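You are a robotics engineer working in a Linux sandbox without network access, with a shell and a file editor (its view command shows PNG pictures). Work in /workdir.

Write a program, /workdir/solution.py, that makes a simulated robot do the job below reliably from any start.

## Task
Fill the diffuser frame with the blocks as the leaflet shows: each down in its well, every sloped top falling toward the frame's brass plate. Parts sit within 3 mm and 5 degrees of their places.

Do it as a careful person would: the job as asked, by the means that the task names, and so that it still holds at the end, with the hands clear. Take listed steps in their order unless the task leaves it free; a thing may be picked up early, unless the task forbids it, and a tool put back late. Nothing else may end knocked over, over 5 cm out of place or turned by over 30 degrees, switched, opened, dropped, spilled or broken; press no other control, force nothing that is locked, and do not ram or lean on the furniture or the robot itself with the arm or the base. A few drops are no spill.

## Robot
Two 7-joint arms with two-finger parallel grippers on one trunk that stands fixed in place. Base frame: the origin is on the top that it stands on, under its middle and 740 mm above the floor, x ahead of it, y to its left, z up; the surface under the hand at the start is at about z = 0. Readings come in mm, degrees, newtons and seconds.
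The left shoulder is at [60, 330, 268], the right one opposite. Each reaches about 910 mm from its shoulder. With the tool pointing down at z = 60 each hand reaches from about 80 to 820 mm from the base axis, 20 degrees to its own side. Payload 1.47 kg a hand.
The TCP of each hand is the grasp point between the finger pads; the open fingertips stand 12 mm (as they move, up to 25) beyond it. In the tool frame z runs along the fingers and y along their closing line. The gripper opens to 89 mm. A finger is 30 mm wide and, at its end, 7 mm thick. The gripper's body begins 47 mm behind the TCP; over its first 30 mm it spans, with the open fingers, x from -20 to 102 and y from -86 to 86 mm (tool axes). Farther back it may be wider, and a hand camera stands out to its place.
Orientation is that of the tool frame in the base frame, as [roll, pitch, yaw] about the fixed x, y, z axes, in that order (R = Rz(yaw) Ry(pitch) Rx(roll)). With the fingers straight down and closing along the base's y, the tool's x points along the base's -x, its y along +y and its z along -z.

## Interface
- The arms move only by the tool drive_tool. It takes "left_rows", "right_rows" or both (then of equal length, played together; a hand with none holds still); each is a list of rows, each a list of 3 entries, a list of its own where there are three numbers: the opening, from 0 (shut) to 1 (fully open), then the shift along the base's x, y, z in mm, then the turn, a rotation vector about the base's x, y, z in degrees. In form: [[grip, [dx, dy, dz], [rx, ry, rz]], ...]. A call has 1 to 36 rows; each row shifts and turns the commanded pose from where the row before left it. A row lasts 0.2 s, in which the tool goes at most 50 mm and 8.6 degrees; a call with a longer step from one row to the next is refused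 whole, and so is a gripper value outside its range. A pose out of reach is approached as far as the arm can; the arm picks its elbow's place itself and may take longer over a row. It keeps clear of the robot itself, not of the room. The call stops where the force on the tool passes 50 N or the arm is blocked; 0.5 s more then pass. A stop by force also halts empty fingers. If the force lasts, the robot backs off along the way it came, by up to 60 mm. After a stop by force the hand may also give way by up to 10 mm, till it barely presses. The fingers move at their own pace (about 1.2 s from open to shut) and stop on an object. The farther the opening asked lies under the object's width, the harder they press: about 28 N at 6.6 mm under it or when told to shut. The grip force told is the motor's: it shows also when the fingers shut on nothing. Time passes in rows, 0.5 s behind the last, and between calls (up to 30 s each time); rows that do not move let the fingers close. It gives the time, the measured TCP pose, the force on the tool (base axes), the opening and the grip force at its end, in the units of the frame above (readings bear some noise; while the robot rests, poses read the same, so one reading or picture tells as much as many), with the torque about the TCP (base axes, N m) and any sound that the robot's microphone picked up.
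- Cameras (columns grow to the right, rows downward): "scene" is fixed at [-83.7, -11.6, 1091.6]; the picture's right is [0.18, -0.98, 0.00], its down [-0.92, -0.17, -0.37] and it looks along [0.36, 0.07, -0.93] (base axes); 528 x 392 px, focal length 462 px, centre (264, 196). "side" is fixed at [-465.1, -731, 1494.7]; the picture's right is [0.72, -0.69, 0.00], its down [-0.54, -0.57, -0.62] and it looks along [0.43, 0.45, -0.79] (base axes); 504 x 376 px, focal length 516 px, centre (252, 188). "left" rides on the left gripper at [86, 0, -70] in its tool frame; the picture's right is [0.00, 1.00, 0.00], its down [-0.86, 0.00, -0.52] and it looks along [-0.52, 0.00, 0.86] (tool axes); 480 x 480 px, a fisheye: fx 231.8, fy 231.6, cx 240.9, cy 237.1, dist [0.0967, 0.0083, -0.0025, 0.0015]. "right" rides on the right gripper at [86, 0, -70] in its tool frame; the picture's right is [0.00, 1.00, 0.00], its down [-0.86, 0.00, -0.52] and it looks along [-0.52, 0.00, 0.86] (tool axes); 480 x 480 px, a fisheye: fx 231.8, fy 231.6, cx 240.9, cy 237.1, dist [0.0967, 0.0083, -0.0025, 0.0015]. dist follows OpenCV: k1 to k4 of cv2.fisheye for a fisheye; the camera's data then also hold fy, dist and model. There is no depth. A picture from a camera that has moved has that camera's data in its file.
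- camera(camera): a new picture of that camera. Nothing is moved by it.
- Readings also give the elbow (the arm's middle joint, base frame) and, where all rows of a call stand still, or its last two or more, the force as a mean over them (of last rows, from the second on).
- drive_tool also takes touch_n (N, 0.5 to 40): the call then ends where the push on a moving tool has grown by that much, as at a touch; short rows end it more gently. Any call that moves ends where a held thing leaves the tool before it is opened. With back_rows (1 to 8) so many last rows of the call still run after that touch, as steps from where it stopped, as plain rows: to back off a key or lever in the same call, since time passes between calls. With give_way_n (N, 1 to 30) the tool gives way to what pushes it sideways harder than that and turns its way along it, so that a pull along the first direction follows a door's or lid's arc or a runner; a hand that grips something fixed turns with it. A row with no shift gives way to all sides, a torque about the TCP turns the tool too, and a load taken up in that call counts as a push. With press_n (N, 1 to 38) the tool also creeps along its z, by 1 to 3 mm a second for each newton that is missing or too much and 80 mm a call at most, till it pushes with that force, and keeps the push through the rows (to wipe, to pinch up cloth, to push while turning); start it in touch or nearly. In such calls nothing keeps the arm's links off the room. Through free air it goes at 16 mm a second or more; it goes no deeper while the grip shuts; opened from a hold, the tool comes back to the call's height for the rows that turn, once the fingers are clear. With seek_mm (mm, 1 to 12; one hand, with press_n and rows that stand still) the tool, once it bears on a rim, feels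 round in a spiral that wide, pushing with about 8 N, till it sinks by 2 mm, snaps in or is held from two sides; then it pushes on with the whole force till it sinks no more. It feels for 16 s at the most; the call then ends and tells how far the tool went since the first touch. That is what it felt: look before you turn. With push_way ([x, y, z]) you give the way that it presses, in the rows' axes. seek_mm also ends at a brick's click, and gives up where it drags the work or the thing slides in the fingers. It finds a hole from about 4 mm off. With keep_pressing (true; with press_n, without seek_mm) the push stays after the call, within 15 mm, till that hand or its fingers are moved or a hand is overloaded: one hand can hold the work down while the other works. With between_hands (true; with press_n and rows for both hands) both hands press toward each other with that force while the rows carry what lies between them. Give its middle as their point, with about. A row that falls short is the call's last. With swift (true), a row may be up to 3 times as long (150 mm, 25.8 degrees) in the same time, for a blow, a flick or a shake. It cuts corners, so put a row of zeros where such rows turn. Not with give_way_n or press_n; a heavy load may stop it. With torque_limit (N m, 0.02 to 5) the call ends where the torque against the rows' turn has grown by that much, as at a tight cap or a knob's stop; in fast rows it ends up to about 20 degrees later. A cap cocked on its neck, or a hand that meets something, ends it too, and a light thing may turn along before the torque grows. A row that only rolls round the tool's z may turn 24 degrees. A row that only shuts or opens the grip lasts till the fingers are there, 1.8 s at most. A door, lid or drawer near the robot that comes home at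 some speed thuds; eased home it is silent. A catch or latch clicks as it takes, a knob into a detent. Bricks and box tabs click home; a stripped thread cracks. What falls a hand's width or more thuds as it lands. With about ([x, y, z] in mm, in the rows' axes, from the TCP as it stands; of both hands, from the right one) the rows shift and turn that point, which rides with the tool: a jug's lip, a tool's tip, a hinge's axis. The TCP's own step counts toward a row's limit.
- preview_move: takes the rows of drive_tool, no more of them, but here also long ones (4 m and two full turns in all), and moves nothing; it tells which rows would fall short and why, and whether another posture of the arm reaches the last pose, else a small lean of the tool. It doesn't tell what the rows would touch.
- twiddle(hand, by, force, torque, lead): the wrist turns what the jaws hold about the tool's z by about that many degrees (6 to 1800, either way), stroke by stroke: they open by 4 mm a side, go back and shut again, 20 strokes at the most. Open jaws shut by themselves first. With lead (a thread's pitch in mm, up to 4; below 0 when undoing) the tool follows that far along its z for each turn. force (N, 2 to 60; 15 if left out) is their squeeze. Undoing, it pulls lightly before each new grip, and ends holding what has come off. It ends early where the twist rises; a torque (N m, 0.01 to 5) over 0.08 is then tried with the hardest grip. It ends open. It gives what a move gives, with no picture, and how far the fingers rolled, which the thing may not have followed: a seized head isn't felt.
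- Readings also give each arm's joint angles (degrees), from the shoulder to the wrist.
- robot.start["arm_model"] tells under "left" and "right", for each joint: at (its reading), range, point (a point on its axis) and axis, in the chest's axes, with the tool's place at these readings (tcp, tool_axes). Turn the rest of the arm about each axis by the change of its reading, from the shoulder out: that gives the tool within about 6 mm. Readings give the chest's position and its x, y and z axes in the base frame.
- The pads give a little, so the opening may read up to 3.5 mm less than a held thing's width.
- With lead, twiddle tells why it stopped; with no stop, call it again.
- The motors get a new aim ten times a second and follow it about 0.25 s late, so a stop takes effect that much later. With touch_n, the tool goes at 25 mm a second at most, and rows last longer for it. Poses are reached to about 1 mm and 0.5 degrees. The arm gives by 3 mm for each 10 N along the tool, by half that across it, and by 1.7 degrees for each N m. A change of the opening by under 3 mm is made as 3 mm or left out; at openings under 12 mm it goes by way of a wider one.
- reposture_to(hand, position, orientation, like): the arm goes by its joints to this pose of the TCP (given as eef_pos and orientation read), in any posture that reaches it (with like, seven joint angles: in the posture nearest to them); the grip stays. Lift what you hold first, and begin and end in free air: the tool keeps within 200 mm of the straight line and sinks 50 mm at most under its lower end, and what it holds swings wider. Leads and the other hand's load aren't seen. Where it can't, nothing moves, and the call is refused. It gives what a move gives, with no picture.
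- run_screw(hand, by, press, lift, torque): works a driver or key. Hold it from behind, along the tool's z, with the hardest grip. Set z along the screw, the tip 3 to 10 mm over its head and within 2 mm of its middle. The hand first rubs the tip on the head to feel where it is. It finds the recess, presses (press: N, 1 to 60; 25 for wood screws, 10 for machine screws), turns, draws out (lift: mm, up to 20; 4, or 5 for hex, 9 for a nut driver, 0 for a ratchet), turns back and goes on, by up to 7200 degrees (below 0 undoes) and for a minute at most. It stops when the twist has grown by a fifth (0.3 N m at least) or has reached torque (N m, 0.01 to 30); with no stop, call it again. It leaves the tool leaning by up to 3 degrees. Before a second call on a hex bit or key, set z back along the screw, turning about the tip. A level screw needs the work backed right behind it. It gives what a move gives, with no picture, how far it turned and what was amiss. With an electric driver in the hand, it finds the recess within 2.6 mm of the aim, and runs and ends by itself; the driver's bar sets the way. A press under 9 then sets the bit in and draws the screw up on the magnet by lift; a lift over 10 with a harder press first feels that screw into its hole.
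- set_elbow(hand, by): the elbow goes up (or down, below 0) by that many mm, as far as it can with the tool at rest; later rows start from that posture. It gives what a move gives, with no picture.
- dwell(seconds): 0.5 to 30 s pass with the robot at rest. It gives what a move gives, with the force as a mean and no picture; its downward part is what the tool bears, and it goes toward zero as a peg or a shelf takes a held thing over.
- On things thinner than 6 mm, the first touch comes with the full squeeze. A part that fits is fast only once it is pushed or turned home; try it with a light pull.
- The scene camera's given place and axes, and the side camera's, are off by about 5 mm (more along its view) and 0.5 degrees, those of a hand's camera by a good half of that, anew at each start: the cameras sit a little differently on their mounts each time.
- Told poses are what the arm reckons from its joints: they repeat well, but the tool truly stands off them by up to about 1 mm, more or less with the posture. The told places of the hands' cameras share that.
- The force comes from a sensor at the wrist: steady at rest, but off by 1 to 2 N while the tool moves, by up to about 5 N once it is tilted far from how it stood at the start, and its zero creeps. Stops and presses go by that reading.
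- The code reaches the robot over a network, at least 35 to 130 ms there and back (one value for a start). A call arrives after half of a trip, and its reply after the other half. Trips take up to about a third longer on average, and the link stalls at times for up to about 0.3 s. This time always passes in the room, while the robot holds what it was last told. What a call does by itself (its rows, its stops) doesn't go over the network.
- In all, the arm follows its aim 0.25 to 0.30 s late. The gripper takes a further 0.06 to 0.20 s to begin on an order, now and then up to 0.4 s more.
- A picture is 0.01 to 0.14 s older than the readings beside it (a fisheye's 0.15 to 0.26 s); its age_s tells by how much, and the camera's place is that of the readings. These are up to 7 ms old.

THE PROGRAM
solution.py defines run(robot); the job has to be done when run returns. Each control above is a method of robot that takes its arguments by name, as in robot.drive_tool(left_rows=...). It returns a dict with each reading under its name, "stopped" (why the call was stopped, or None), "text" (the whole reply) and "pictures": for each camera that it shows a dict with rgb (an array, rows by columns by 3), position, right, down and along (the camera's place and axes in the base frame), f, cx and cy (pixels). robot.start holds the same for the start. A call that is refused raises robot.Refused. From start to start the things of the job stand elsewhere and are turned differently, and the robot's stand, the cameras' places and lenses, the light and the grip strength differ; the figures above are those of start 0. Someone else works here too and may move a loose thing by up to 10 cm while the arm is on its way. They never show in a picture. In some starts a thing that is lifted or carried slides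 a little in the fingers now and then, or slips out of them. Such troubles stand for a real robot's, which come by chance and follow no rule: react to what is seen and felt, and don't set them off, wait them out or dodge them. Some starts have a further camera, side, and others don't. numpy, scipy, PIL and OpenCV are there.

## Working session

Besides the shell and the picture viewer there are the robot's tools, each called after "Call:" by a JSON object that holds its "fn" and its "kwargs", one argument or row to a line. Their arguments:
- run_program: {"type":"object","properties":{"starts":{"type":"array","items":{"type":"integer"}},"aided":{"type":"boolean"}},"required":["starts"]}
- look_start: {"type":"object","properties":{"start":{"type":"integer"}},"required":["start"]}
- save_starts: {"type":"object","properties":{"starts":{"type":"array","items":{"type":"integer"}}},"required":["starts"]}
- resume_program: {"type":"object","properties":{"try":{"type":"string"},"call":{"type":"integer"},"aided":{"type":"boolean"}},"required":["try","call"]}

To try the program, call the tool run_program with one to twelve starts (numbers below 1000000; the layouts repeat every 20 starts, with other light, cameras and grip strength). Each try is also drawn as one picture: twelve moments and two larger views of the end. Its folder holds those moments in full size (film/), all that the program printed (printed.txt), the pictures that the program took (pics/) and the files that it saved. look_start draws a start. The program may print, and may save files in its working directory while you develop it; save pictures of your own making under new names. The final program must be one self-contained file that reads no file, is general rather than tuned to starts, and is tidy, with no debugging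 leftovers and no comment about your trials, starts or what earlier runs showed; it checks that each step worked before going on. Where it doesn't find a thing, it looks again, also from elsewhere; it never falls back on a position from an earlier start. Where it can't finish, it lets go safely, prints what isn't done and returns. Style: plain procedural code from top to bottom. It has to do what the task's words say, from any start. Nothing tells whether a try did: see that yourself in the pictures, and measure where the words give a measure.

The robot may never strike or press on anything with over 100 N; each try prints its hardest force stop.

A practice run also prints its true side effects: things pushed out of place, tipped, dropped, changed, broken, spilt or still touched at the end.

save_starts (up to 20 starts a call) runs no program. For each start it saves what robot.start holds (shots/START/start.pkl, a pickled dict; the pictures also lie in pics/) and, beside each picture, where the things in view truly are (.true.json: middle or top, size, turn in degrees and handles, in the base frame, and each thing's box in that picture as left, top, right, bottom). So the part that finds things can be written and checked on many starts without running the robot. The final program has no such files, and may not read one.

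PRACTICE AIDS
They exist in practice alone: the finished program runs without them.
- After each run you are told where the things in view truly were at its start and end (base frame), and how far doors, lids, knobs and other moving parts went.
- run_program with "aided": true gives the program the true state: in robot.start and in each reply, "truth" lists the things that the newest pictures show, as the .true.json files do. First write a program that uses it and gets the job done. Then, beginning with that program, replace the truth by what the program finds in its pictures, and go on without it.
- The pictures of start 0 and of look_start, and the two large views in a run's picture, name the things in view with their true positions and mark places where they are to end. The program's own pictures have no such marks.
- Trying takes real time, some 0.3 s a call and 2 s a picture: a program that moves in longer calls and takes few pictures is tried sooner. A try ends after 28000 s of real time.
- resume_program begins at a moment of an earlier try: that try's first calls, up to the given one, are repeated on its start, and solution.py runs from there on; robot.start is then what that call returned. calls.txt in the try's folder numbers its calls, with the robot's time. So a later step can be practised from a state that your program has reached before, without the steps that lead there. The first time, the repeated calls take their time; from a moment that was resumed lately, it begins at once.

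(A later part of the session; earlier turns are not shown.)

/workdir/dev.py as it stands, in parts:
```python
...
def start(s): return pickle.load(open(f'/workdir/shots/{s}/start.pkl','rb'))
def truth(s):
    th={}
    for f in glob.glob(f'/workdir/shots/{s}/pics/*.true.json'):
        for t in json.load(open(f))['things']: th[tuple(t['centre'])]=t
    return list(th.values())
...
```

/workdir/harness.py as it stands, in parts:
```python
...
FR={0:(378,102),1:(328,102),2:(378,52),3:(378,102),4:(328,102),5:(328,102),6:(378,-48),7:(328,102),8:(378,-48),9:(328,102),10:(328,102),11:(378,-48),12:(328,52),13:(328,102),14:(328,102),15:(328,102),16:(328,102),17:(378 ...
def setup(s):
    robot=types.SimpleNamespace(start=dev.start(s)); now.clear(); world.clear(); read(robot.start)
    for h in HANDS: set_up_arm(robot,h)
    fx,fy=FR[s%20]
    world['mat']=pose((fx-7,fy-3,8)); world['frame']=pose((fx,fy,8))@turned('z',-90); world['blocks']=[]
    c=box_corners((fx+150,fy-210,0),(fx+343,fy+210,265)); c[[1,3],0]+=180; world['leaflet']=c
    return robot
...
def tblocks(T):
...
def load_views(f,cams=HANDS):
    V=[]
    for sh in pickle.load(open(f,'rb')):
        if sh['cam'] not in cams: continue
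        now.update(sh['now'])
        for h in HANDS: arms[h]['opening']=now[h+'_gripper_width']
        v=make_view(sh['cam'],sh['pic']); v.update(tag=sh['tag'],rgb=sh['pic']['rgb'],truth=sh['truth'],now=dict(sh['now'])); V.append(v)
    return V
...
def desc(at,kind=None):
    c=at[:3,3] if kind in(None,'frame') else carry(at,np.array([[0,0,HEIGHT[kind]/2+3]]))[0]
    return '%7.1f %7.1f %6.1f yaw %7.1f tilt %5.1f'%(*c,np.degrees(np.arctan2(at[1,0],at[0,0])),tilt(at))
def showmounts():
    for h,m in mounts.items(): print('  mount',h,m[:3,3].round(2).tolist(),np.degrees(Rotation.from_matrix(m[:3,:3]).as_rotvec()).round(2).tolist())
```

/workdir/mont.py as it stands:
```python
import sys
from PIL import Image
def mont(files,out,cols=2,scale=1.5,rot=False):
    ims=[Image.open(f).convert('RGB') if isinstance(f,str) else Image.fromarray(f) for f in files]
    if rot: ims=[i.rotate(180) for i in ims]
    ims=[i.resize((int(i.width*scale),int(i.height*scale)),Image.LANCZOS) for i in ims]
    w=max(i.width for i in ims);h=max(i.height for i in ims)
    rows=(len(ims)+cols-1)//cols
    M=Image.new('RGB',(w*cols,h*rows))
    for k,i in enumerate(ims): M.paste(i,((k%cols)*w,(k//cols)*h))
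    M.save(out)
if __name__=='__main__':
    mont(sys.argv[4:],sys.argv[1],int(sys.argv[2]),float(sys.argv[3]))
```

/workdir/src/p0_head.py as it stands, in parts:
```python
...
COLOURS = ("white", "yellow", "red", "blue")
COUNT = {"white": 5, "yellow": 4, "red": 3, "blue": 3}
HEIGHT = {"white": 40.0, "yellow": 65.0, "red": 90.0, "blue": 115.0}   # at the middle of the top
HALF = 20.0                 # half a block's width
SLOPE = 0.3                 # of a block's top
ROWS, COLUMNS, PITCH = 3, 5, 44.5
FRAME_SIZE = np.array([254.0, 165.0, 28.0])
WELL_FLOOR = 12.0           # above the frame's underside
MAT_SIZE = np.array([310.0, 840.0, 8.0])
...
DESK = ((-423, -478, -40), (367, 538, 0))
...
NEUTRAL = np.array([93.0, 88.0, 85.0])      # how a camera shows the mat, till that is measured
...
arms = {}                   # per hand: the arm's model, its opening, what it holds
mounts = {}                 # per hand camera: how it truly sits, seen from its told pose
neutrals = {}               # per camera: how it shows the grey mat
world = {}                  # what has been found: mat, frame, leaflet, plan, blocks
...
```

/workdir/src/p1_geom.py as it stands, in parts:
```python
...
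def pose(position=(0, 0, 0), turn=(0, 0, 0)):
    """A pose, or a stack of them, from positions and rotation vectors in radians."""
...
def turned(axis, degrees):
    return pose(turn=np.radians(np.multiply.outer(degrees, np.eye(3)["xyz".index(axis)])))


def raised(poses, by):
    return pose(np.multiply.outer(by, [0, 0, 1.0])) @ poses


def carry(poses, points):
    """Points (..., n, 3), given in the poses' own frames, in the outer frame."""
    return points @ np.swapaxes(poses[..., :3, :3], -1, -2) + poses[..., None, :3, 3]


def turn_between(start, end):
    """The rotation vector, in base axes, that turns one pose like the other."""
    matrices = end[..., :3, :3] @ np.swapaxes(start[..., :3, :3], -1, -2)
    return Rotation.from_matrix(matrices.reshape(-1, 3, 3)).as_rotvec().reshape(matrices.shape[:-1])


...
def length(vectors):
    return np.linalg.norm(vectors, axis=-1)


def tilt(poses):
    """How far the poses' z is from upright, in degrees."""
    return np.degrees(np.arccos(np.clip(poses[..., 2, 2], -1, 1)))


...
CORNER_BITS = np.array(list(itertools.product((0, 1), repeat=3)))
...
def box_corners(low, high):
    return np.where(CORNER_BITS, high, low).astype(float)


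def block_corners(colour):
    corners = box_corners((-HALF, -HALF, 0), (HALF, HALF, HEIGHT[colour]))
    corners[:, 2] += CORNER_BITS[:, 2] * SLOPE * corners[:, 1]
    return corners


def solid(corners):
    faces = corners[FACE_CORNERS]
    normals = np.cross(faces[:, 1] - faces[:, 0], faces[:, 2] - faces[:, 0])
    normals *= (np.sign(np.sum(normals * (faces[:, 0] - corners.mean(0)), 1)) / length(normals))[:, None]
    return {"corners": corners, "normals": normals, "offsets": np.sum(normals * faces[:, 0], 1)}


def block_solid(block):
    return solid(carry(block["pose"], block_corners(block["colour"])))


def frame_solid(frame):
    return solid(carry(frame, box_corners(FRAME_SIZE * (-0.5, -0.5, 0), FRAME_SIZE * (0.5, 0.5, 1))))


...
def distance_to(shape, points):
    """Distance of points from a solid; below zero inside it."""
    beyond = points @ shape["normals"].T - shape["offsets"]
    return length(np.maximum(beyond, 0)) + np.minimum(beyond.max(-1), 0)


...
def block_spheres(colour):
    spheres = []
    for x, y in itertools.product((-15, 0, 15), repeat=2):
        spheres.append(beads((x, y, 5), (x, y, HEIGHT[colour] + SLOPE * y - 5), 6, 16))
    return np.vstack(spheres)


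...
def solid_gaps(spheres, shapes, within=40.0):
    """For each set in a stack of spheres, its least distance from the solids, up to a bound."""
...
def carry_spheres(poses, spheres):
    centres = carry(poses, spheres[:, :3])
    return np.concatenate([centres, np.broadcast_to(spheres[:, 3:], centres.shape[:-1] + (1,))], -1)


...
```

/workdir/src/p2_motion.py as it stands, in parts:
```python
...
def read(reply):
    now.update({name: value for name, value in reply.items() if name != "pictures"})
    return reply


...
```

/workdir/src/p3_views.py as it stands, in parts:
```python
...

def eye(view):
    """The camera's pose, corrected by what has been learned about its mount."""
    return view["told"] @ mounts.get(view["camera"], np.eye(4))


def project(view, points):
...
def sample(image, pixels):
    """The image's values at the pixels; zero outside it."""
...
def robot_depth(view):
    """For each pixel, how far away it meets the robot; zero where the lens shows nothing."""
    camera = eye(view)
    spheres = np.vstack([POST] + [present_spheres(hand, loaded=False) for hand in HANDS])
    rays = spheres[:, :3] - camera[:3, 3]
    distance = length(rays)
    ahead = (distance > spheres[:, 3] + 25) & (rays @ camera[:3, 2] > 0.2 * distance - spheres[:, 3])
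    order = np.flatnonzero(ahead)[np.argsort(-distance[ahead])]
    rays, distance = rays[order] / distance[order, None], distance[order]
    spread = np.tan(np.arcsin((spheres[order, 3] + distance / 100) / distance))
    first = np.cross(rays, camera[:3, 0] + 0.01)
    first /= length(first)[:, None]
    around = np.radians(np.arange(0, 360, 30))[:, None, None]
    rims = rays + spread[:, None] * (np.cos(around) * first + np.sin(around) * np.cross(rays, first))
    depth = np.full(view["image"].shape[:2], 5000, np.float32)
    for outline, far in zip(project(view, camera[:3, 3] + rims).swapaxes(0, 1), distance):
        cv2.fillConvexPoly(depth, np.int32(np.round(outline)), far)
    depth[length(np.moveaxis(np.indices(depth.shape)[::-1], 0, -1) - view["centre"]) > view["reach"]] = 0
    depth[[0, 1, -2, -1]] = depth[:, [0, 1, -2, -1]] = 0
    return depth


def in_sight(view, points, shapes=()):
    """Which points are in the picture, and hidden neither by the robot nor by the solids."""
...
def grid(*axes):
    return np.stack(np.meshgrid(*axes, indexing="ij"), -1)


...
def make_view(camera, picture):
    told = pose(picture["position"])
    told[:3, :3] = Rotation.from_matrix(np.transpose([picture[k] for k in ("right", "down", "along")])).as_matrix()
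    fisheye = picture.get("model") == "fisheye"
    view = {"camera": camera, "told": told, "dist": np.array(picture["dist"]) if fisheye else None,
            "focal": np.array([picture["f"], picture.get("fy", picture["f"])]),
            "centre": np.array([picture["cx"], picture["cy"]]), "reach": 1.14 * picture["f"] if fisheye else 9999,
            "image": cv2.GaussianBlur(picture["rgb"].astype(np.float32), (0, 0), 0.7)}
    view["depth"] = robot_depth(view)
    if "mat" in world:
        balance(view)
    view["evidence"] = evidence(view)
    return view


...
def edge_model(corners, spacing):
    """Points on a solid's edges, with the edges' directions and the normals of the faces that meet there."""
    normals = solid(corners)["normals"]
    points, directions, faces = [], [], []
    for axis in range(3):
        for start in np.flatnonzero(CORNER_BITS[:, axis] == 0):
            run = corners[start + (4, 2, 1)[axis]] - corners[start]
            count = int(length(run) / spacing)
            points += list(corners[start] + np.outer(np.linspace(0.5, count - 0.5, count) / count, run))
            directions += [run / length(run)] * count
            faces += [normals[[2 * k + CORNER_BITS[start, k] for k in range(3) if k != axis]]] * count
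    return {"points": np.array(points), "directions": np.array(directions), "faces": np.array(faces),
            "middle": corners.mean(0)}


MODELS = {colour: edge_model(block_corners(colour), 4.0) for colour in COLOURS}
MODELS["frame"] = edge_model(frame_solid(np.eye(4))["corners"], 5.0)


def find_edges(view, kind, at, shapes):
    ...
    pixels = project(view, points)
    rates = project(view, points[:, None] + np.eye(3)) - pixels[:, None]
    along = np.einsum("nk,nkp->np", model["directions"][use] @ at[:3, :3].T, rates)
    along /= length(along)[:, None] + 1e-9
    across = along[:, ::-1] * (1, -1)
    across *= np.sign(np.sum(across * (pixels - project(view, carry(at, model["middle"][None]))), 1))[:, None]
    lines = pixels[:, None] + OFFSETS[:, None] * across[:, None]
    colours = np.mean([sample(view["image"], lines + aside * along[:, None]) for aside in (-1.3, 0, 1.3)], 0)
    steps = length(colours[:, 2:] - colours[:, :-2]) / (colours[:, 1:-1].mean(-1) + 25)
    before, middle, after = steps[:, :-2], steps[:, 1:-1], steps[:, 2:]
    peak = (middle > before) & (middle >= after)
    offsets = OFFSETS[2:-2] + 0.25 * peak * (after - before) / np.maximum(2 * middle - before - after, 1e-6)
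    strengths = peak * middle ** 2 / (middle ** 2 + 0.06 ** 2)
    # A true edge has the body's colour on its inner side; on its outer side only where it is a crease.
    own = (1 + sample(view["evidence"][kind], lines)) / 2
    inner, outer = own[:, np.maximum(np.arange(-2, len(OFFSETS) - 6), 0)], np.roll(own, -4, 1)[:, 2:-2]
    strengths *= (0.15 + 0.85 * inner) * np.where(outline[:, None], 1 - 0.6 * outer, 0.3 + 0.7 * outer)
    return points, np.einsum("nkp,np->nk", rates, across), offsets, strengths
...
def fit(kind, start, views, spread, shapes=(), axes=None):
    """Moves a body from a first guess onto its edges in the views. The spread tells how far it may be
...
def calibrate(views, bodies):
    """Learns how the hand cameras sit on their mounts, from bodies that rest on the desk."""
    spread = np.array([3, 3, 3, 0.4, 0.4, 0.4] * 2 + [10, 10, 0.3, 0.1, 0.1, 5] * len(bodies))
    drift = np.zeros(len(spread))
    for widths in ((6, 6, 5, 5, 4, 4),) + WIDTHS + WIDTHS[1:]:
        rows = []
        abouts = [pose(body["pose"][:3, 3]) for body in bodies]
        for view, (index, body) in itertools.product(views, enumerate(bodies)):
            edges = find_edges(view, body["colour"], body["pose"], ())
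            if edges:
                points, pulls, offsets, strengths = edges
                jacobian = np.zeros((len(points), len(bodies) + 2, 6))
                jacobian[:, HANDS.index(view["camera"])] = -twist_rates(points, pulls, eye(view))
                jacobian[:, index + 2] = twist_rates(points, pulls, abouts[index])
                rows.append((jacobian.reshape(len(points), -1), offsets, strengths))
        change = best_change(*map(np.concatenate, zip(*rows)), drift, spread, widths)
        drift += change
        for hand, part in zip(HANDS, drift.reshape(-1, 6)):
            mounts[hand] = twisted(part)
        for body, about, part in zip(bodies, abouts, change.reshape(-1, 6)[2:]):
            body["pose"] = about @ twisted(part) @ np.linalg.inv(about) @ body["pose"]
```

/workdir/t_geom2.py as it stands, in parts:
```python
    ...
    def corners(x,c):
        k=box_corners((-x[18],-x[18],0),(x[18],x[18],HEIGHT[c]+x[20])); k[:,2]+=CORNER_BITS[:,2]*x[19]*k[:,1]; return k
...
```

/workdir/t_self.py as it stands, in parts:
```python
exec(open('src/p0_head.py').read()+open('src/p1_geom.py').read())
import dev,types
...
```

View /tmp/m.png

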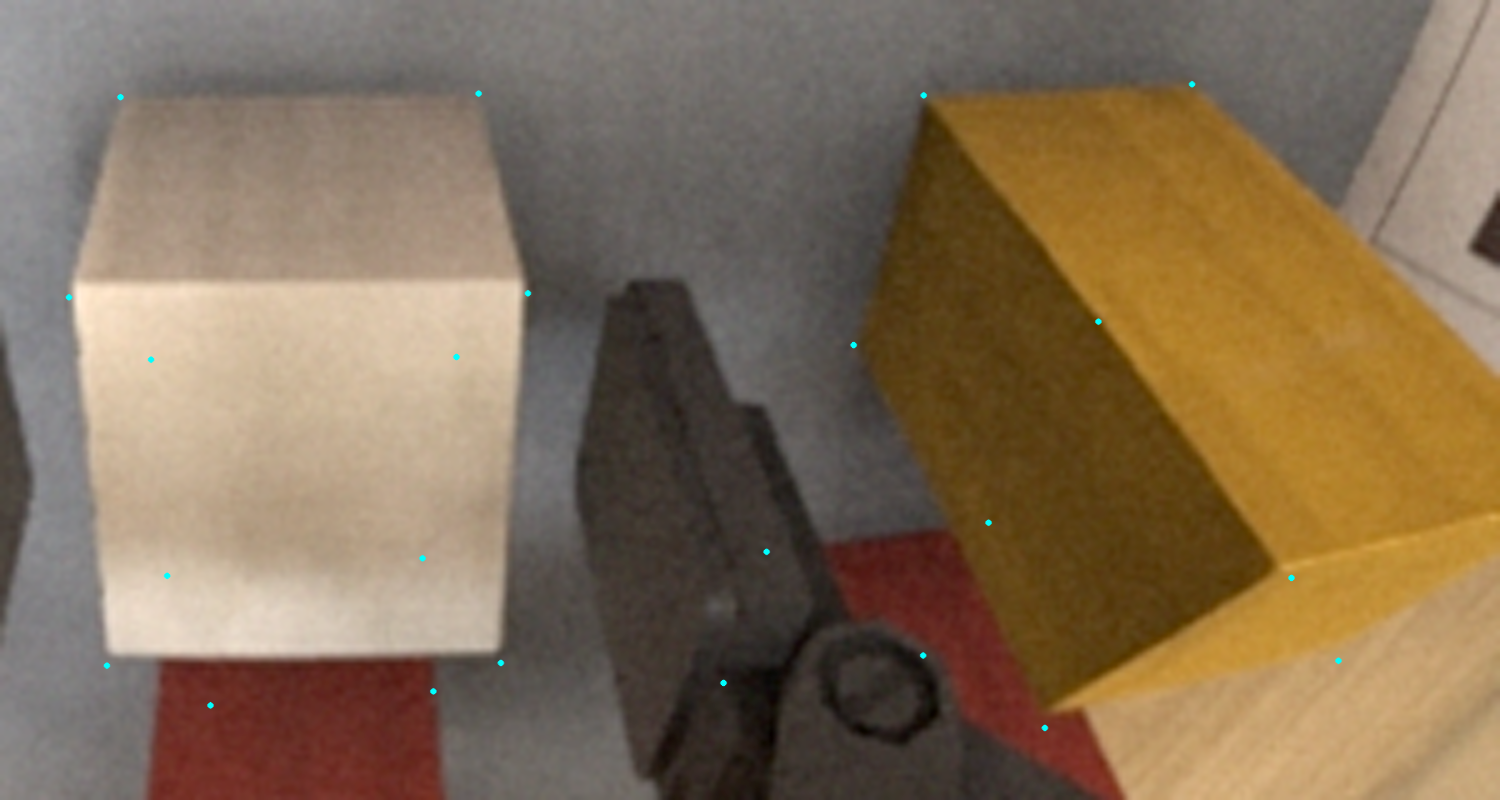

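```bash
cd /workdir; python - <<'EOF'
p='src/p0_head.py'; s=open(p).read()
s=s.replace("SLOPE = 0.3                 #","SLOPE = 0.287               #").replace("3, 5, 44.5","3, 5, 45.2").replace("[254.0, 165.0, 28.0]","[254.0, 163.6, 28.0]")
open(p,'w').write(s)
p='src/p3_views.py'; s=open(p).read()
s=s.replace('''    spread = np.tan(np.arcsin((spheres[order, 3] + distance / 100) / distance))''','''    spread = np.tan(np.arcsin((spheres[order, 3] + distance / 100) / distance))''')
s=s.replace('''    depth[length(np.moveaxis(np.indices(depth.shape)[::-1], 0, -1) - view["centre"]) > view["reach"]] = 0
''','''    if view["dist"] is not None:
        aside = (np.moveaxis(np.indices(depth.shape)[::-1], 0, -1) - view["centre"]) / view["focal"]
        depth[(length(aside) > LENS_REACH) | (aside[..., 1] > PALM_EDGE)] = 0
''')
s=s.replace(''', "reach": 1.14 * picture["f"] if fisheye else 9999,''',''',''')
s=s.replace('''def eye(view):''','''LENS_REACH, PALM_EDGE = 1.17, 0.58      # where a hand camera's picture ends, in focal lengths


def eye(view):''')
s=s.replace('''            "middle": corners.mean(0)}


MODELS = {colour: edge_model(block_corners(colour), 4.0) for colour in COLOURS}
MODELS["frame"] = edge_model(frame_solid(np.eye(4))["corners"], 5.0)
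''','''            "ridge": np.zeros(len(points), bool), "middle": corners.mean(0)}


def block_model(colour):
    """The edges are bevelled, so they show a little inside the block's full size."""
    return edge_model(block_corners(colour) + np.where(CORNER_BITS, (-0.1, -0.1, -0.9), (0.1, 0.1, 0.4)), 4.0)


def frame_model():
    """The rim's outer edges, and the ridges of the dividers, which stand higher than the rim."""
    model = edge_model(box_corners((-126.6, -81.5, 0), (126.6, 81.5, 23.3)), 5.0)
    for axis, (lines, wells) in enumerate(((ROWS, COLUMNS), (COLUMNS, ROWS))):
        along = np.add.outer(np.arange(wells) - (wells - 1) / 2, np.linspace(-0.33, 0.33, 6)).ravel()
        places = PITCH * grid(along, np.arange(lines + 1) - lines / 2).reshape(-1, 2)[:, ::1 - 2 * axis]
        count = len(places)
        ridges = {"points": np.c_[places, np.full(count, 26.9)], "ridge": np.ones(count, bool),
                  "directions": np.tile(np.eye(3)[axis], (count, 1)), "faces": np.tile([0, 0, 1], (count, 2, 1))}
        model.update({name: np.concatenate([model[name], part]) for name, part in ridges.items()})
    return model


MODELS = {colour: block_model(colour) for colour in COLOURS} | {"frame": frame_model()}
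''')
s=s.replace('''    steps = length(colours[:, 2:] - colours[:, :-2]) / (colours[:, 1:-1].mean(-1) + 25)
''','''    light = colours.mean(-1)
    bright = np.maximum(-8 * ndimage.gaussian_filter1d(light, 1.8, order=2), 0)
    steps = np.where(model["ridge"][use, None], bright[:, 1:-1], length(colours[:, 2:] - colours[:, :-2]))
    steps /= light[:, 1:-1] + 25
''')
open(p,'w').write(s)
EOF
cat > src/p4_find.py <<'EOF'
# ---------------------------------------------------------------- finding things

CELL = 5.0                              # of the maps that are searched
RESTING = (6, 6, 0.5, 0.4, 0.4, 12)     # how far a first guess may be off, in mm and degrees
LOOSE = (6, 6, 6, 10, 10, 12)


def hull(views, points, votes):
    """How well the views agree that the points lie inside a thing, from -1 to 1. The votes are one
    map per view: above zero on the thing, below zero where it can't be, zero where it may be hidden."""
    total, weight = 0.0, 1.0
    for view, vote in zip(views, votes):
        pixels = project(view, points)
        seen = sample(view["depth"], pixels) > length(points - eye(view)[:3, 3])
        value = (sample(vote, pixels).T * seen.T).T
        value = np.where(value < 0, 2.5 * value, value)
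        total, weight = total + value, weight + np.abs(value)
    return total / weight


def block_votes(view):
    own = np.dstack([view["evidence"][colour] for colour in COLOURS])
    votes = np.where((own < 0) & (own.max(-1, keepdims=True) > 0), 0, own)
    votes[view["depth"] < 4000, COLOURS.index("white")] = 0
    return votes.astype(np.float32)


def rectangle_means(chart, size, yaw):
    """For each cell of a map, the mean over a turned rectangle about it."""
    reach = int(np.hypot(*size) / 2 / CELL) + 1
    places = grid(*[CELL * np.arange(-reach, reach + 1)] * 2) @ turned("z", yaw)[:2, :2]
    kernel = np.clip((np.divide(size, 2) - np.abs(places)) / CELL + 0.5, 0, 1).prod(-1)
    return cv2.filter2D(chart.astype(np.float32), -1, kernel / kernel.sum(), borderType=cv2.BORDER_CONSTANT)


def best_rectangles(chart, places, size, yaws, count, border=0):
    """The places and yaws at which a rectangle covers most of a map, and its border least: (score, pose)."""
    scores = np.array([rectangle_means(chart, size, yaw) for yaw in yaws])
    if border:
        outer = np.add(size, 2 * border)
        wide = np.array([rectangle_means(chart, outer, yaw) for yaw in yaws])
        scores = (scores - wide) * np.prod(outer) / (np.prod(outer) - np.prod(size)) / 2
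    best = scores.max(0)
    peaks = np.argwhere(best == ndimage.maximum_filter(best, 7))
    peaks = sorted(map(tuple, peaks), key=lambda peak: -best[peak])[:count]
    return [(best[peak], pose(places[peak]) @ turned("z", yaws[scores[:, peak[0], peak[1]].argmax()]))
            for peak in peaks]


def desk_places():
    low, high = np.array(DESK)[:, :2] + world["mat"][:2, 3]
    return grid(np.arange(low[0], high[0], CELL), np.arange(low[1], high[1], CELL), [0.0])[:, :, 0]


def find_mat(views):
    """The grey mat on the wooden desk, or None."""
    places = grid(np.arange(-100, 900, CELL), np.arange(-750, 750, CELL), [MAT_SIZE[2]])[:, :, 0]
    votes = []
    for view in views:
        blocks = np.max([view["evidence"][colour] for colour in COLOURS], 0)
        votes.append(np.where(blocks > 0.5, 0, np.maximum(view["evidence"]["mat"], -0.4)).astype(np.float32))
    score, mat = best_rectangles(hull(views, places, votes), places, MAT_SIZE[:2], np.arange(-20, 21, 2), 1, 30)[0]
    return mat if score > 0.12 else None


def seated_solids(without=None):
    return [block_solid(block) for block in world["blocks"] if block["well"] and block is not without]


def find_frame(views):
    """The frame, with its plate at -y, or None."""
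    places = desk_places()
    votes = []
    for view in views:
        blocks = np.max([view["evidence"][colour] for colour in COLOURS], 0)
        votes.append(np.where(blocks > 0, 0.3, view["evidence"]["frame"]).astype(np.float32))
    chart = hull(views, places + (0, 0, MAT_SIZE[2] + 18), votes)
    found = []
    for _, guess in best_rectangles(chart, places, FRAME_SIZE[:2], np.arange(0, 180, 3), 2, 20):
        frame, score, _ = fit("frame", raised(guess, MAT_SIZE[2]), views, RESTING)
        found.append((score, frame))
    score, frame = max(found, key=lambda pair: pair[0])
    plate = grid(np.arange(-28, 29, 4), [-78, -75, -72], [24]).reshape(-1, 3)
    sides = [frame, frame @ turned("z", 180)]
    shine = []
    for side in sides:
        points = carry(side, plate)
        values = [sample(view["image"], project(view, points[in_sight(view, points)]))[:, :2] / neutrals.get(view["camera"], NEUTRAL)[:2]
                  for view in views]
        shine.append(np.median(np.concatenate(values + [np.zeros((1, 2))])))
    return sides[np.argmax(shine)] if score > 0.25 and max(shine) > 1.25 * min(shine) > 0 else None


def ground(point):
    """The height of the desk or mat under a point."""
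    over_mat = np.all(np.abs(carry(np.linalg.inv(world["mat"]), point[None])[0, :2]) < MAT_SIZE[:2] / 2)
    return MAT_SIZE[2] * over_mat


def middle(block):
    return carry(block["pose"], MODELS[block["colour"]]["middle"][None])[0]


def centred(colour, at):
    """The pose of a block whose middle has that pose."""
    return at @ pose((0, 0, -HEIGHT[colour] / 2))


def laid_down(colour, at):
    """The nearest pose in which the block rests on a face."""
    normals = block_solid({"colour": colour, "pose": at})["normals"]
    lowest = normals[normals[:, 2].argmin()]
    axis = np.cross(lowest, (0, 0, -1))
    about = pose(middle({"colour": colour, "pose": at}))
    at = about @ pose(turn=axis * np.arccos(min(-lowest[2], 1)) / (length(axis) + 1e-9)) @ np.linalg.inv(about) @ at
    return raised(at, ground(about[:3, 3]) - carry(at, block_corners(colour))[:, 2].min())


def lookalikes(colour, at):
    """The poses in which a block fills nearly the same space, with its sloped top turned otherwise."""
    ends = [turned("x", 0), turned("x", 180)]
    if colour == "white":
        ends += [turned(axis, way) for axis in "xy" for way in (90, -90)]
    centre = at @ pose((0, 0, HEIGHT[colour] / 2))
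    return [centred(colour, centre @ end @ turned("z", roll)) for end in ends for roll in (0, 90, 180, 270)]


def best_fit(colour, guesses, views, spread, shapes, axes=None):
    """The best of the fits from these first guesses, as (score, pose)."""
    fits = [fit(colour, guess, views, spread, shapes, axes) for guess in guesses]
    return max(((score * count / (count + 8), at) for at, score, count in fits), key=lambda pair: pair[0])


def nearest_views(views, colour, at, shapes, count=5):
    points = carry(at, MODELS[colour]["points"][::4])
    worth = [in_sight(view, points, shapes).mean() / length(eye(view)[:3, 3] - points.mean(0)) for view in views]
    return [views[index] for index in np.argsort(worth)[::-1][:count]]


def fit_block(colour, guess, views, shapes, resting):
    """Tries the ways in which a block may lie where the guess is. Returns (score, pose)."""
    views = nearest_views(views, colour, guess, shapes)
    if resting:
        guess = fit(colour, laid_down(colour, guess), views, RESTING, shapes)[0]
        score, at = best_fit(colour, [laid_down(colour, at) for at in lookalikes(colour, guess)], views, RESTING, shapes)
        loose_score, loose = best_fit(colour, [at], views, LOOSE, shapes)
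        return (score, at) if score > loose_score - 0.04 else (loose_score - 0.04, loose)
    guess = fit(colour, guess, views, LOOSE, shapes)[0]
    score, at = best_fit(colour, lookalikes(colour, guess), views, LOOSE, shapes)
    return score - 0.04, at


def resting_guesses(colour, levels, heights, places, count):
    standing = levels[:, :, heights < HEIGHT[colour] - 4].mean(2)
    found = best_rectangles(standing, places, (36, 36), np.arange(0, 90, 7.5), count)
    if colour != "white":
        lying = best_rectangles(levels[:, :, heights < 36].mean(2), places, (HEIGHT[colour] - 4, 36),
                                np.arange(0, 180, 6), count)
        found += [(score, at @ turned("y", 90)) for score, at in lying]
    return [centred(colour, at) for score, at in found if score > 0.12]


def leaning_guesses(colour, levels, heights, places, count):
    """Guesses for blocks that lean, or lie on something, about the thickest spots of the hull."""
    smooth = ndimage.gaussian_filter(levels, (10 / CELL, 10 / CELL, 1), mode="nearest")
    peaks = np.argwhere((smooth == ndimage.maximum_filter(smooth, 9)) & (smooth > 0.2))
    turns = pose(turn=Rotation.random(500, random_state=0).as_rotvec())
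    inside = carry(turns, grid([-15, 15], [-15, 15], np.linspace(-1, 1, 5) * (HEIGHT[colour] / 2 - 7)).reshape(-1, 3))
    corner = np.append(places[0, 0, :2], heights[0])
    size = np.array([CELL, CELL, heights[1] - heights[0]])
    guesses = []
    for peak in sorted(map(tuple, peaks), key=lambda peak: -smooth[peak])[:count]:
        centres = np.tile(corner + size * peak, (len(turns), 1))
        for step in (16, 16, 8, 8, 4, 4, 2):
            tries = centres + step * np.vstack([np.zeros(3), np.eye(3), -np.eye(3)])[:, None]
            cells = (tries[:, :, None] + inside - corner) / size
            scores = ndimage.map_coordinates(levels, np.moveaxis(cells, -1, 0), order=1, cval=-0.5).mean(-1)
            centres = tries[scores.argmax(0), np.arange(len(turns))]
        guesses.append([centred(colour, pose(centres[k]) @ turns[k]) for k in np.argsort(-scores.max(0))[:12]])
    return guesses


def overlaps(block, others):
    spheres = carry_spheres(block["pose"], block_spheres(block["colour"]))
    return solid_gaps(spheres, others) < -6


def missing(colour):
    held = sum(bool(arm["load"]) and arm["load"]["colour"] == colour for arm in arms.values())
    return COUNT[colour] - held - sum(block["colour"] == colour for block in world["blocks"])


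def scene_solids(without=None):
    return [frame_solid(world["frame"])] + [block_solid(block) for block in world["blocks"] if block is not without]


def find_blocks(views):
    """Adds to the known blocks those that are missing and show in the views."""
    places, heights = desk_places(), np.arange(4.0, 185, 10)
    points = places[:, :, None] + np.outer(heights, (0, 0, 1))
    levels = hull(views, points, [block_votes(view) for view in views])
    for resting, needed in ((True, 0.52), (True, 0.4), (False, 0.36)):
        for shape in scene_solids() + [solid(world["leaflet"])]:
            near = np.all((places > shape["corners"].min(0) - 9)[..., :2] & (places < shape["corners"].max(0) + 9)[..., :2], -1)
            levels[near] = np.where(distance_to(shape, points[near])[..., None] < 2, -0.5, levels[near])
        found = []
        for index, colour in enumerate(COLOURS):
            if not missing(colour):
                continue
            if resting:
                guesses = resting_guesses(colour, levels[:, :, 1:, index], heights[1:], places, missing(colour) + 2)
            else:
                groups = leaning_guesses(colour, levels[..., index], heights, places, missing(colour) + 1)
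                guesses = [best_fit(colour, group, nearest_views(views, colour, group[0], scene_solids()),
                                    LOOSE, scene_solids())[1] for group in groups]
            found += [fit_block(colour, guess, views, scene_solids(), resting) + (colour,) for guess in guesses]
        for score, at, colour in sorted(found, key=lambda entry: -entry[0]):
            block = {"colour": colour, "pose": at, "well": None, "score": score}
            if score > needed and missing(colour) and not overlaps(block, scene_solids()):
                world["blocks"].append(block)


EOF
cat > t_find.py <<'EOF'
exec(open('harness.py').read())
def match(s):
    T=tblocks(dev.truth(s))
    for b in world['blocks']:
        c=carry(b['pose'],np.array([[0,0,HEIGHT[b['colour']]/2+2.9]]))[0]
        t=min(T,key=lambda t:length(c-t['t']['centre'])); e=c-t['t']['centre']
        dy=(np.degrees(np.arctan2(b['pose'][1,0],b['pose'][0,0]))-t['t']['yaw']+180)%360-180
        bad=length(e)>3.5 or t['colour']!=b['colour'] or abs(tilt(b['pose'])-t['tilt'])>4 or (t['tilt']<45 and abs(dy)>4)
        if bad or b['score']<.55 or t['tilt']>0: print('   ','BAD' if bad else '   ',b['colour'],desc(b['pose'],b['colour']),'score %.2f'%b['score'],t['t']['centre'],t['t']['yaw'],t['tilt'],e.round(1))
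    print('    missing',[missing(c) for c in COLOURS])
if __name__=='__main__':
  for s in map(int,sys.argv[1:]):
    setup(s); mounts.clear(); t=time.time()
    V=load_views(glob.glob(f'runs/00[56]_start{s}/shots.pkl')[0]); t1=time.time()
    F=find_frame(V); print(s,FR[s],desc(F),time.time()-t1)
    fr={'colour':'frame','pose':F}
    calibrate(V,[fr]); print('   ',desc(fr['pose'])); showmounts(); world['frame']=fr['pose']
    t1=time.time(); find_blocks(V); print('   blocks',time.time()-t1); match(s)
EOF
python t_find.py 5 6 8 9 12 15 17
```

```text
5 (328, 102)   328.3   103.9    5.1 yaw   -89.8 tilt   0.4 0.8820436000823975
      327.4   102.7    5.8 yaw   -90.0 tilt   0.2
  mount left [2.4, 0.36, -2.02] [-0.06, -0.14, 0.5]
  mount right [2.8, -1.12, 2.36] [-0.25, -0.25, -0.43]
   blocks 23.46852707862854
        red   153.5   585.9   18.5 yaw  -154.0 tilt  89.7 score 0.68 [154.0, 584.0, 20.0] -153.0 90 [-0.5  1.8 -1.5]
    BAD yellow   122.3   439.4   16.4 yaw   -63.2 tilt  88.5 score 0.61 [124.0, 438.0, 20.0] -64.0 90 [-1.6  1.4 -3.6]
    BAD blue    82.0  -155.3   16.8 yaw    60.8 tilt  89.0 score 0.57 [85.0, -155.0, 20.0] 147.0 90 [-2.9 -0.3 -3.2]
        yellow   318.6  -263.9   42.1 yaw   -90.4 tilt   0.4 score 0.54 [319.0, -263.0, 44.0] -90.0 0 [-0.4 -0.9 -2. ]
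        blue    75.3  -203.4   59.3 yaw  -114.4 tilt   0.8 score 0.48 [77.0, -204.0, 61.0] -112.0 0 [-1.7  0.6 -1.8]
    missing [0, 0, 0, 0]
6 (378, -48)   379.5   -48.8    6.4 yaw   -90.0 tilt   0.6 1.567826271057129
      379.2   -48.6    7.4 yaw   -89.9 tilt   0.0
  mount left [2.38, -2.51, 0.24] [-0.5, -0.11, -0.54]
  mount right [-0.93, -1.08, -1.75] [-0.69, -0.0, -0.23]
   blocks 21.144209623336792
        blue   148.4  -248.8   18.4 yaw    31.4 tilt  89.6 score 0.69 [148.0, -248.0, 20.0] 51.0 90 [ 0.5 -0.9 -1.6]
        yellow   370.2  -413.5   43.0 yaw   -90.4 tilt   0.1 score 0.55 [369.0, -413.0, 44.0] -90.0 0 [ 1.2 -0.5 -1.1]
        white   273.7   144.8   31.6 yaw  -174.8 tilt   0.4 score 0.55 [274.0, 147.0, 31.0] -174.0 0 [-0.3 -2.2  0.5]
        white   272.8   230.7   30.6 yaw   -93.7 tilt   0.2 score 0.54 [274.0, 232.0, 31.0] -93.0 0 [-1.2 -1.3 -0.5]
    BAD yellow   265.2   392.8   39.2 yaw   -20.3 tilt 163.2 score 0.51 [264.0, 395.0, 39.0] 71.0 18 [ 1.2 -2.2  0.3]
    missing [0, 0, 0, 0]
8 (378, -48)   380.1   -48.2    5.8 yaw   -90.3 tilt   0.3 1.7021222114562988
      379.0   -48.7    6.5 yaw   -90.0 tilt   0.1
  mount left [2.67, -0.49, -0.53] [0.04, -0.01, -0.16]
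  mount right [-0.33, -0.22, -2.51] [-0.34, -0.17, -0.38]
   blocks 22.533276319503784
        yellow   269.0   423.2   19.7 yaw   175.1 tilt  89.7 score 0.70 [267.0, 424.0, 20.0] 176.0 90 [ 2.  -0.9 -0.3]
        blue   145.5  -452.9   59.9 yaw  -110.9 tilt   0.2 score 0.53 [144.0, -452.0, 61.0] -112.0 0 [ 1.5 -0.9 -1.2]
    missing [0, 0, 0, 0]
9 (328, 102)   329.2   103.0    7.7 yaw   -90.0 tilt   0.4 0.9927334785461426
      328.0   102.4    8.7 yaw   -90.0 tilt   0.2
  mount left [1.45, 0.29, 0.6] [0.04, 0.15, 0.57]
  mount right [3.0, -3.17, -3.49] [-0.68, -0.06, -0.18]
   blocks 13.104751348495483
        blue    73.1  -207.6   19.5 yaw  -126.4 tilt  89.7 score 0.67 [74.0, -207.0, 20.0] 6.0 90 [-0.8 -0.6 -0.5]
        blue   283.8  -351.2   60.5 yaw   167.4 tilt   0.4 score 0.54 [283.0, -351.0, 61.0] 167.0 0 [ 0.8 -0.2 -0.6]
        yellow   317.9   383.0   44.3 yaw    87.9 tilt   0.1 score 0.53 [319.0, 382.0, 44.0] 89.0 0 [-1.1  1.   0.2]
        yellow   121.5    -1.6   19.0 yaw  -117.7 tilt  90.1 score 0.52 [122.0, -2.0, 20.0] -118.0 90 [-0.4  0.4 -1. ]
        red   317.8   467.9   55.8 yaw   -93.3 tilt   0.3 score 0.52 [319.0, 467.0, 56.0] -94.0 0 [-1.2  0.9 -0.3]
    missing [0, 0, 0, 0]
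12 (328, 52)   328.9    51.5    8.5 yaw   -90.2 tilt   0.1 0.9255685806274414
      328.9    51.6    8.5 yaw   -90.0 tilt   0.1
  mount left [-1.46, -0.82, 1.99] [-0.02, 0.25, 0.05]
  mount right [-2.59, 0.9, -2.39] [0.02, 0.38, -0.16]
   blocks 11.51685118675232
        red   102.4   -92.4   18.4 yaw    47.8 tilt  89.7 score 0.70 [104.0, -91.0, 20.0] 59.0 90 [-1.5 -1.4 -1.6]
        blue    84.7  -148.8   18.6 yaw    60.6 tilt  90.1 score 0.56 [87.0, -147.0, 20.0] 38.0 90 [-2.2 -1.9 -1.4]
        yellow   191.7   394.9   42.1 yaw   173.2 tilt   0.2 score 0.53 [192.0, 394.0, 44.0] 173.0 0 [-0.3  0.9 -2. ]
    missing [0, 0, 0, 0]
15 (328, 102)   328.9   101.7    8.3 yaw   -89.8 tilt   0.2 0.842496395111084
      328.8   101.6    8.6 yaw   -90.0 tilt   0.1
  mount left [0.69, -0.32, 0.76] [0.2, -0.16, 0.42]
  mount right [0.58, -0.91, -2.8] [-0.39, 0.11, 0.02]
   blocks 17.011411666870117
    missing [0, 0, 0, 0]
17 (378, 102)   378.2   101.4    8.9 yaw   -90.1 tilt   0.2 1.1909220218658447
      378.5   101.1    9.0 yaw   -90.2 tilt   0.1
  mount left [-1.58, 0.09, 1.83] [0.24, 0.01, 0.12]
  mount right [0.01, 0.77, -0.66] [-0.23, -0.11, -0.28]
   blocks 19.697199821472168
        blue   139.4  -104.6   18.3 yaw    83.9 tilt  89.9 score 0.59 [142.0, -103.0, 20.0] 89.0 90 [-2.5 -1.6 -1.7]
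        white   368.3   -94.8   31.9 yaw   178.9 tilt   0.6 score 0.55 [369.0, -93.0, 31.0] -180.0 0 [-0.7 -1.8  0.8]
        white   274.3   383.3   31.3 yaw   -92.7 tilt   0.5 score 0.54 [274.0, 382.0, 31.0] -93.0 0 [0.3 1.3 0.2]
        blue   229.1  -273.3   68.9 yaw    43.9 tilt   0.1 score 0.45 [229.0, -272.0, 69.0] 46.0 0 [ 0.1 -1.3 -0.2]
        yellow   163.1   518.1   18.7 yaw    90.2 tilt  90.0 score 0.43 [163.0, 516.0, 20.0] 112.0 90 [ 0.2  2.1 -1.3]
        yellow   215.9   450.9   43.2 yaw    63.2 tilt   0.6 score 0.49 [216.0, 449.0, 44.0] 64.0 0 [-0.1  1.9 -0.9]
    missing [0, 0, 0, 0]
```

```bash
cd /workdir; python - <<'EOF'
p='src/p4_find.py'; s=open(p).read()
s=s.replace("RESTING = (6, 6, 0.5, 0.4, 0.4, 12) ","RESTING = (6, 6, 0.05, 0.03, 0.03, 12) ")
old=s[s.index("def fit_block("):s.index("def resting_guesses")]
new='''def fit_block(colour, guess, views, shapes):
    """Tries the ways in which a block may lie where the guess is, flat or leaning. Returns (score, pose)."""
    views = nearest_views(views, colour, guess, shapes)
    rough = fit(colour, laid_down(colour, guess), views, RESTING, shapes)[0]
    flat = best_fit(colour, [laid_down(colour, at) for at in lookalikes(colour, rough)], views, RESTING, shapes)
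    score, at = best_fit(colour, [guess, flat[1]], views, LOOSE, shapes)
    if score < 0.3 or (flat[0] > max(0.55, score - 0.1) and length(turn_between(flat[1], at)) < 0.06):
        return flat
    score, at = best_fit(colour, lookalikes(colour, at), views, LOOSE, shapes)
    return max(flat, (score - 0.08, at), key=lambda pair: pair[0])


'''
s=s.replace(old,new)
s=s.replace("fit_block(colour, guess, views, scene_solids(), resting)","fit_block(colour, guess, views, scene_solids())")
s=s.replace("    return [centred(colour, at) for score, at in found if score > 0.12]","    return [laid_down(colour, centred(colour, at)) for score, at in found if score > 0.12]")
open(p,'w').write(s)
p='src/p3_views.py'; s=open(p).read()
s=s.replace("[10, 10, 0.3, 0.1, 0.1, 5]","[10, 10, 0.03, 0.02, 0.02, 5]")
open(p,'w').write(s)
EOF
cat > t_mat.py <<'EOF'
exec(open('harness.py').read())
for s in range(40):
    r=setup(s); world.clear(); neutrals.clear(); t=time.time()
    V=[make_view(c,p) for c,p in r.start['pictures'].items()]
    out=[]
    for VV in (V,[v for v in V if v['camera']!='side']):
        M=find_mat(VV); out.append('None' if M is None else '%5.0f %5.0f %4.0f'%(M[0,3]-FR[s%20][0],M[1,3]-FR[s%20][1],np.degrees(np.arctan2(M[1,0],M[0,0]))))
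    print(s,len(V),' | '.join(out),round(time.time()-t,1),end='\n' if s%2 else '      ')
EOF
python t_mat.py; cat > t_leaf.py <<'EOF'
exec(open('harness.py').read())
setup(5); V=load_views('runs/006_start5/shots.pkl'); fr={'colour':'frame','pose':world['frame']}; calibrate(V,[fr])
ims=[]
L=np.radians(54)
for v in (V[1],V[3],V[12],V[14]):
    g=grid(np.arange(200,-20,-1.),np.arange(300,-300,-1.))
    P=np.stack([328+150+g[...,0]*np.cos(L),102+g[...,1],g[...,0]*np.sin(L)],-1)
    im=np.uint8(sample(v['rgb'].astype(np.float32),project(v,P))); im[::20,::4]=(0,255,255); im[::4,::50]=(0,255,255); ims.append(im)
mont(ims,'/tmp/m.png',2,1.5)
EOF
python t_leaf.py
```

```text
0 4   -13    -2    0 |   -13    -7    0 1.6      1 4    -8    -2    0 |   -13     3    0 1.6
2 4   -13    -2    0 |   -13    -2    0 1.1      3 4    -8     3    0 |    -8     3    0 1.5
4 4     2    -2    0 |     2    -2    0 1.5      5 4    -8     3    0 |    -8    -2    0 1.5
6 4    -3    -2    0 |    -8    -2    0 1.6      7 4    -3    -2    0 |    -3    -2    0 1.5
8 4    -8    -2    0 |    -8    -2    0 1.5      9 4   -13    -7    0 |    -8   -12    0 1.5
10 4    -3     3    0 |    -3     3    0 1.5      11 4    -3     3    0 |    -3    -2    0 1.5
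12 4    -8     3    0 |    -3    -2    0 1.5      13 4    -8    -2    0 |    -8    -2    0 1.5
14 4    -3    -2    0 |    -3    -7    0 1.3      15 4    -8     3    0 |    -8    -2    0 0.8
16 4    -8    -2    0 |    -3    -2    0 0.9      17 4    -8    -2    0 |   -13    -2    0 0.9
18 4    -8    -7    0 |    -8    -7    0 0.7      19 4    -8     3    0 |    -8    -2    0 0.7
20 4    -8    -2    0 |   -13    -2    0 0.7      21 4   -13    -2    0 |   -18    -2    0 0.7
22 4    -8    -2    0 |    -8    -2    0 1.1      23 4   -13    -2    0 |   -13    -7    0 1.2
24 4    -8    -2    0 |    -8    -2    0 1.2      25 4    -8    -2    0 |    -8    -2    0 1.1
26 4    -3    -2    0 |    -3    -2    0 1.1      27 4    -8     3    0 |    -8    -2    0 1.1
28 4    -8     3    0 |    -8    -2    0 1.1      29 4    -8    -2    0 |   -13    -2    0 1.1
30 4    -8     3    0 |    -8     3    0 1.1      31 4   -13     3    0 |    -8     3    0 1.1
32 4    -8    -2    0 |     7    -2    0 1.5      33 4     7    -2    0 |    12    -7    0 1.1
34 4    -8    -7    0 |    -8    -7    0 1.5      35 4    -8    -2    0 |    -8    -2    0 1.1
36 4    -8    -2    0 |    -8    -2    0 1.2      37 4    -8    -2    0 |    -8    -2    0 1.2
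38 4   -13    -2    0 |   -13    -2    0 1.1      39 4    -8    -2    0 |   -13    -2    0 1.2
```

View /tmp/m.png

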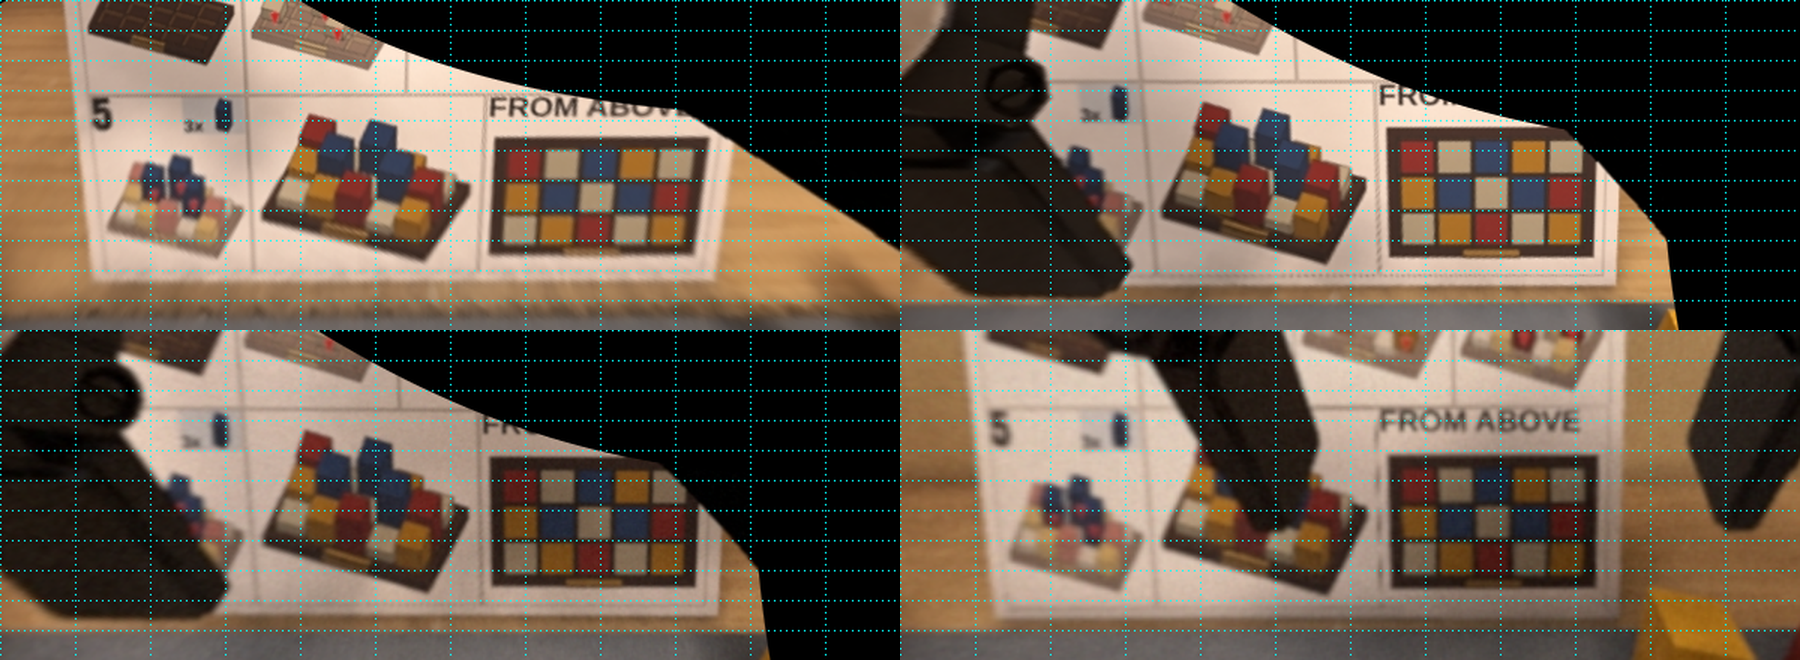

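```bash
cd /workdir; cat > t_leaf.py <<'EOF'
exec(open('harness.py').read())
from scipy.optimize import minimize
setup(5); V=load_views('runs/006_start5/shots.pkl'); fr={'colour':'frame','pose':world['frame']}; calibrate(V,[fr])
def rect(v,x0,L,res=1.,g=None):
    L=np.radians(L)
    if g is None: g=grid(np.arange(200,-20,-res),np.arange(300,-300,-res))
    P=np.stack([328+x0+g[...,0]*np.cos(L),102+g[...,1],g[...,0]*np.sin(L)],-1)
    return sample(v['image'],project(v,P))
g=grid(np.arange(110,0,-1.),np.arange(-10,-170,-1.))
def cost(p):
    A=[rect(V[k],*p,g=g)[...,0] for k in (1,3,12,14)]; A=[(a-a.mean())/a.std() for a in A]
    return -sum((a*b).mean() for a,b in itertools.combinations(A,2))
r=minimize(cost,[158,63],method='Nelder-Mead'); print(r.x,r.fun)
ims=[]
for k in (1,14):
    im=np.uint8(rect(V[k],*r.x,res=1/3)); im[::60,::4]=(0,255,255); im[::4,::150]=(0,255,255); ims.append(im[180:])
mont(ims,'/tmp/m.png',1,1)
EOF
python t_leaf.py
```

```text
[154.4  59. ] -5.349987983703613
```

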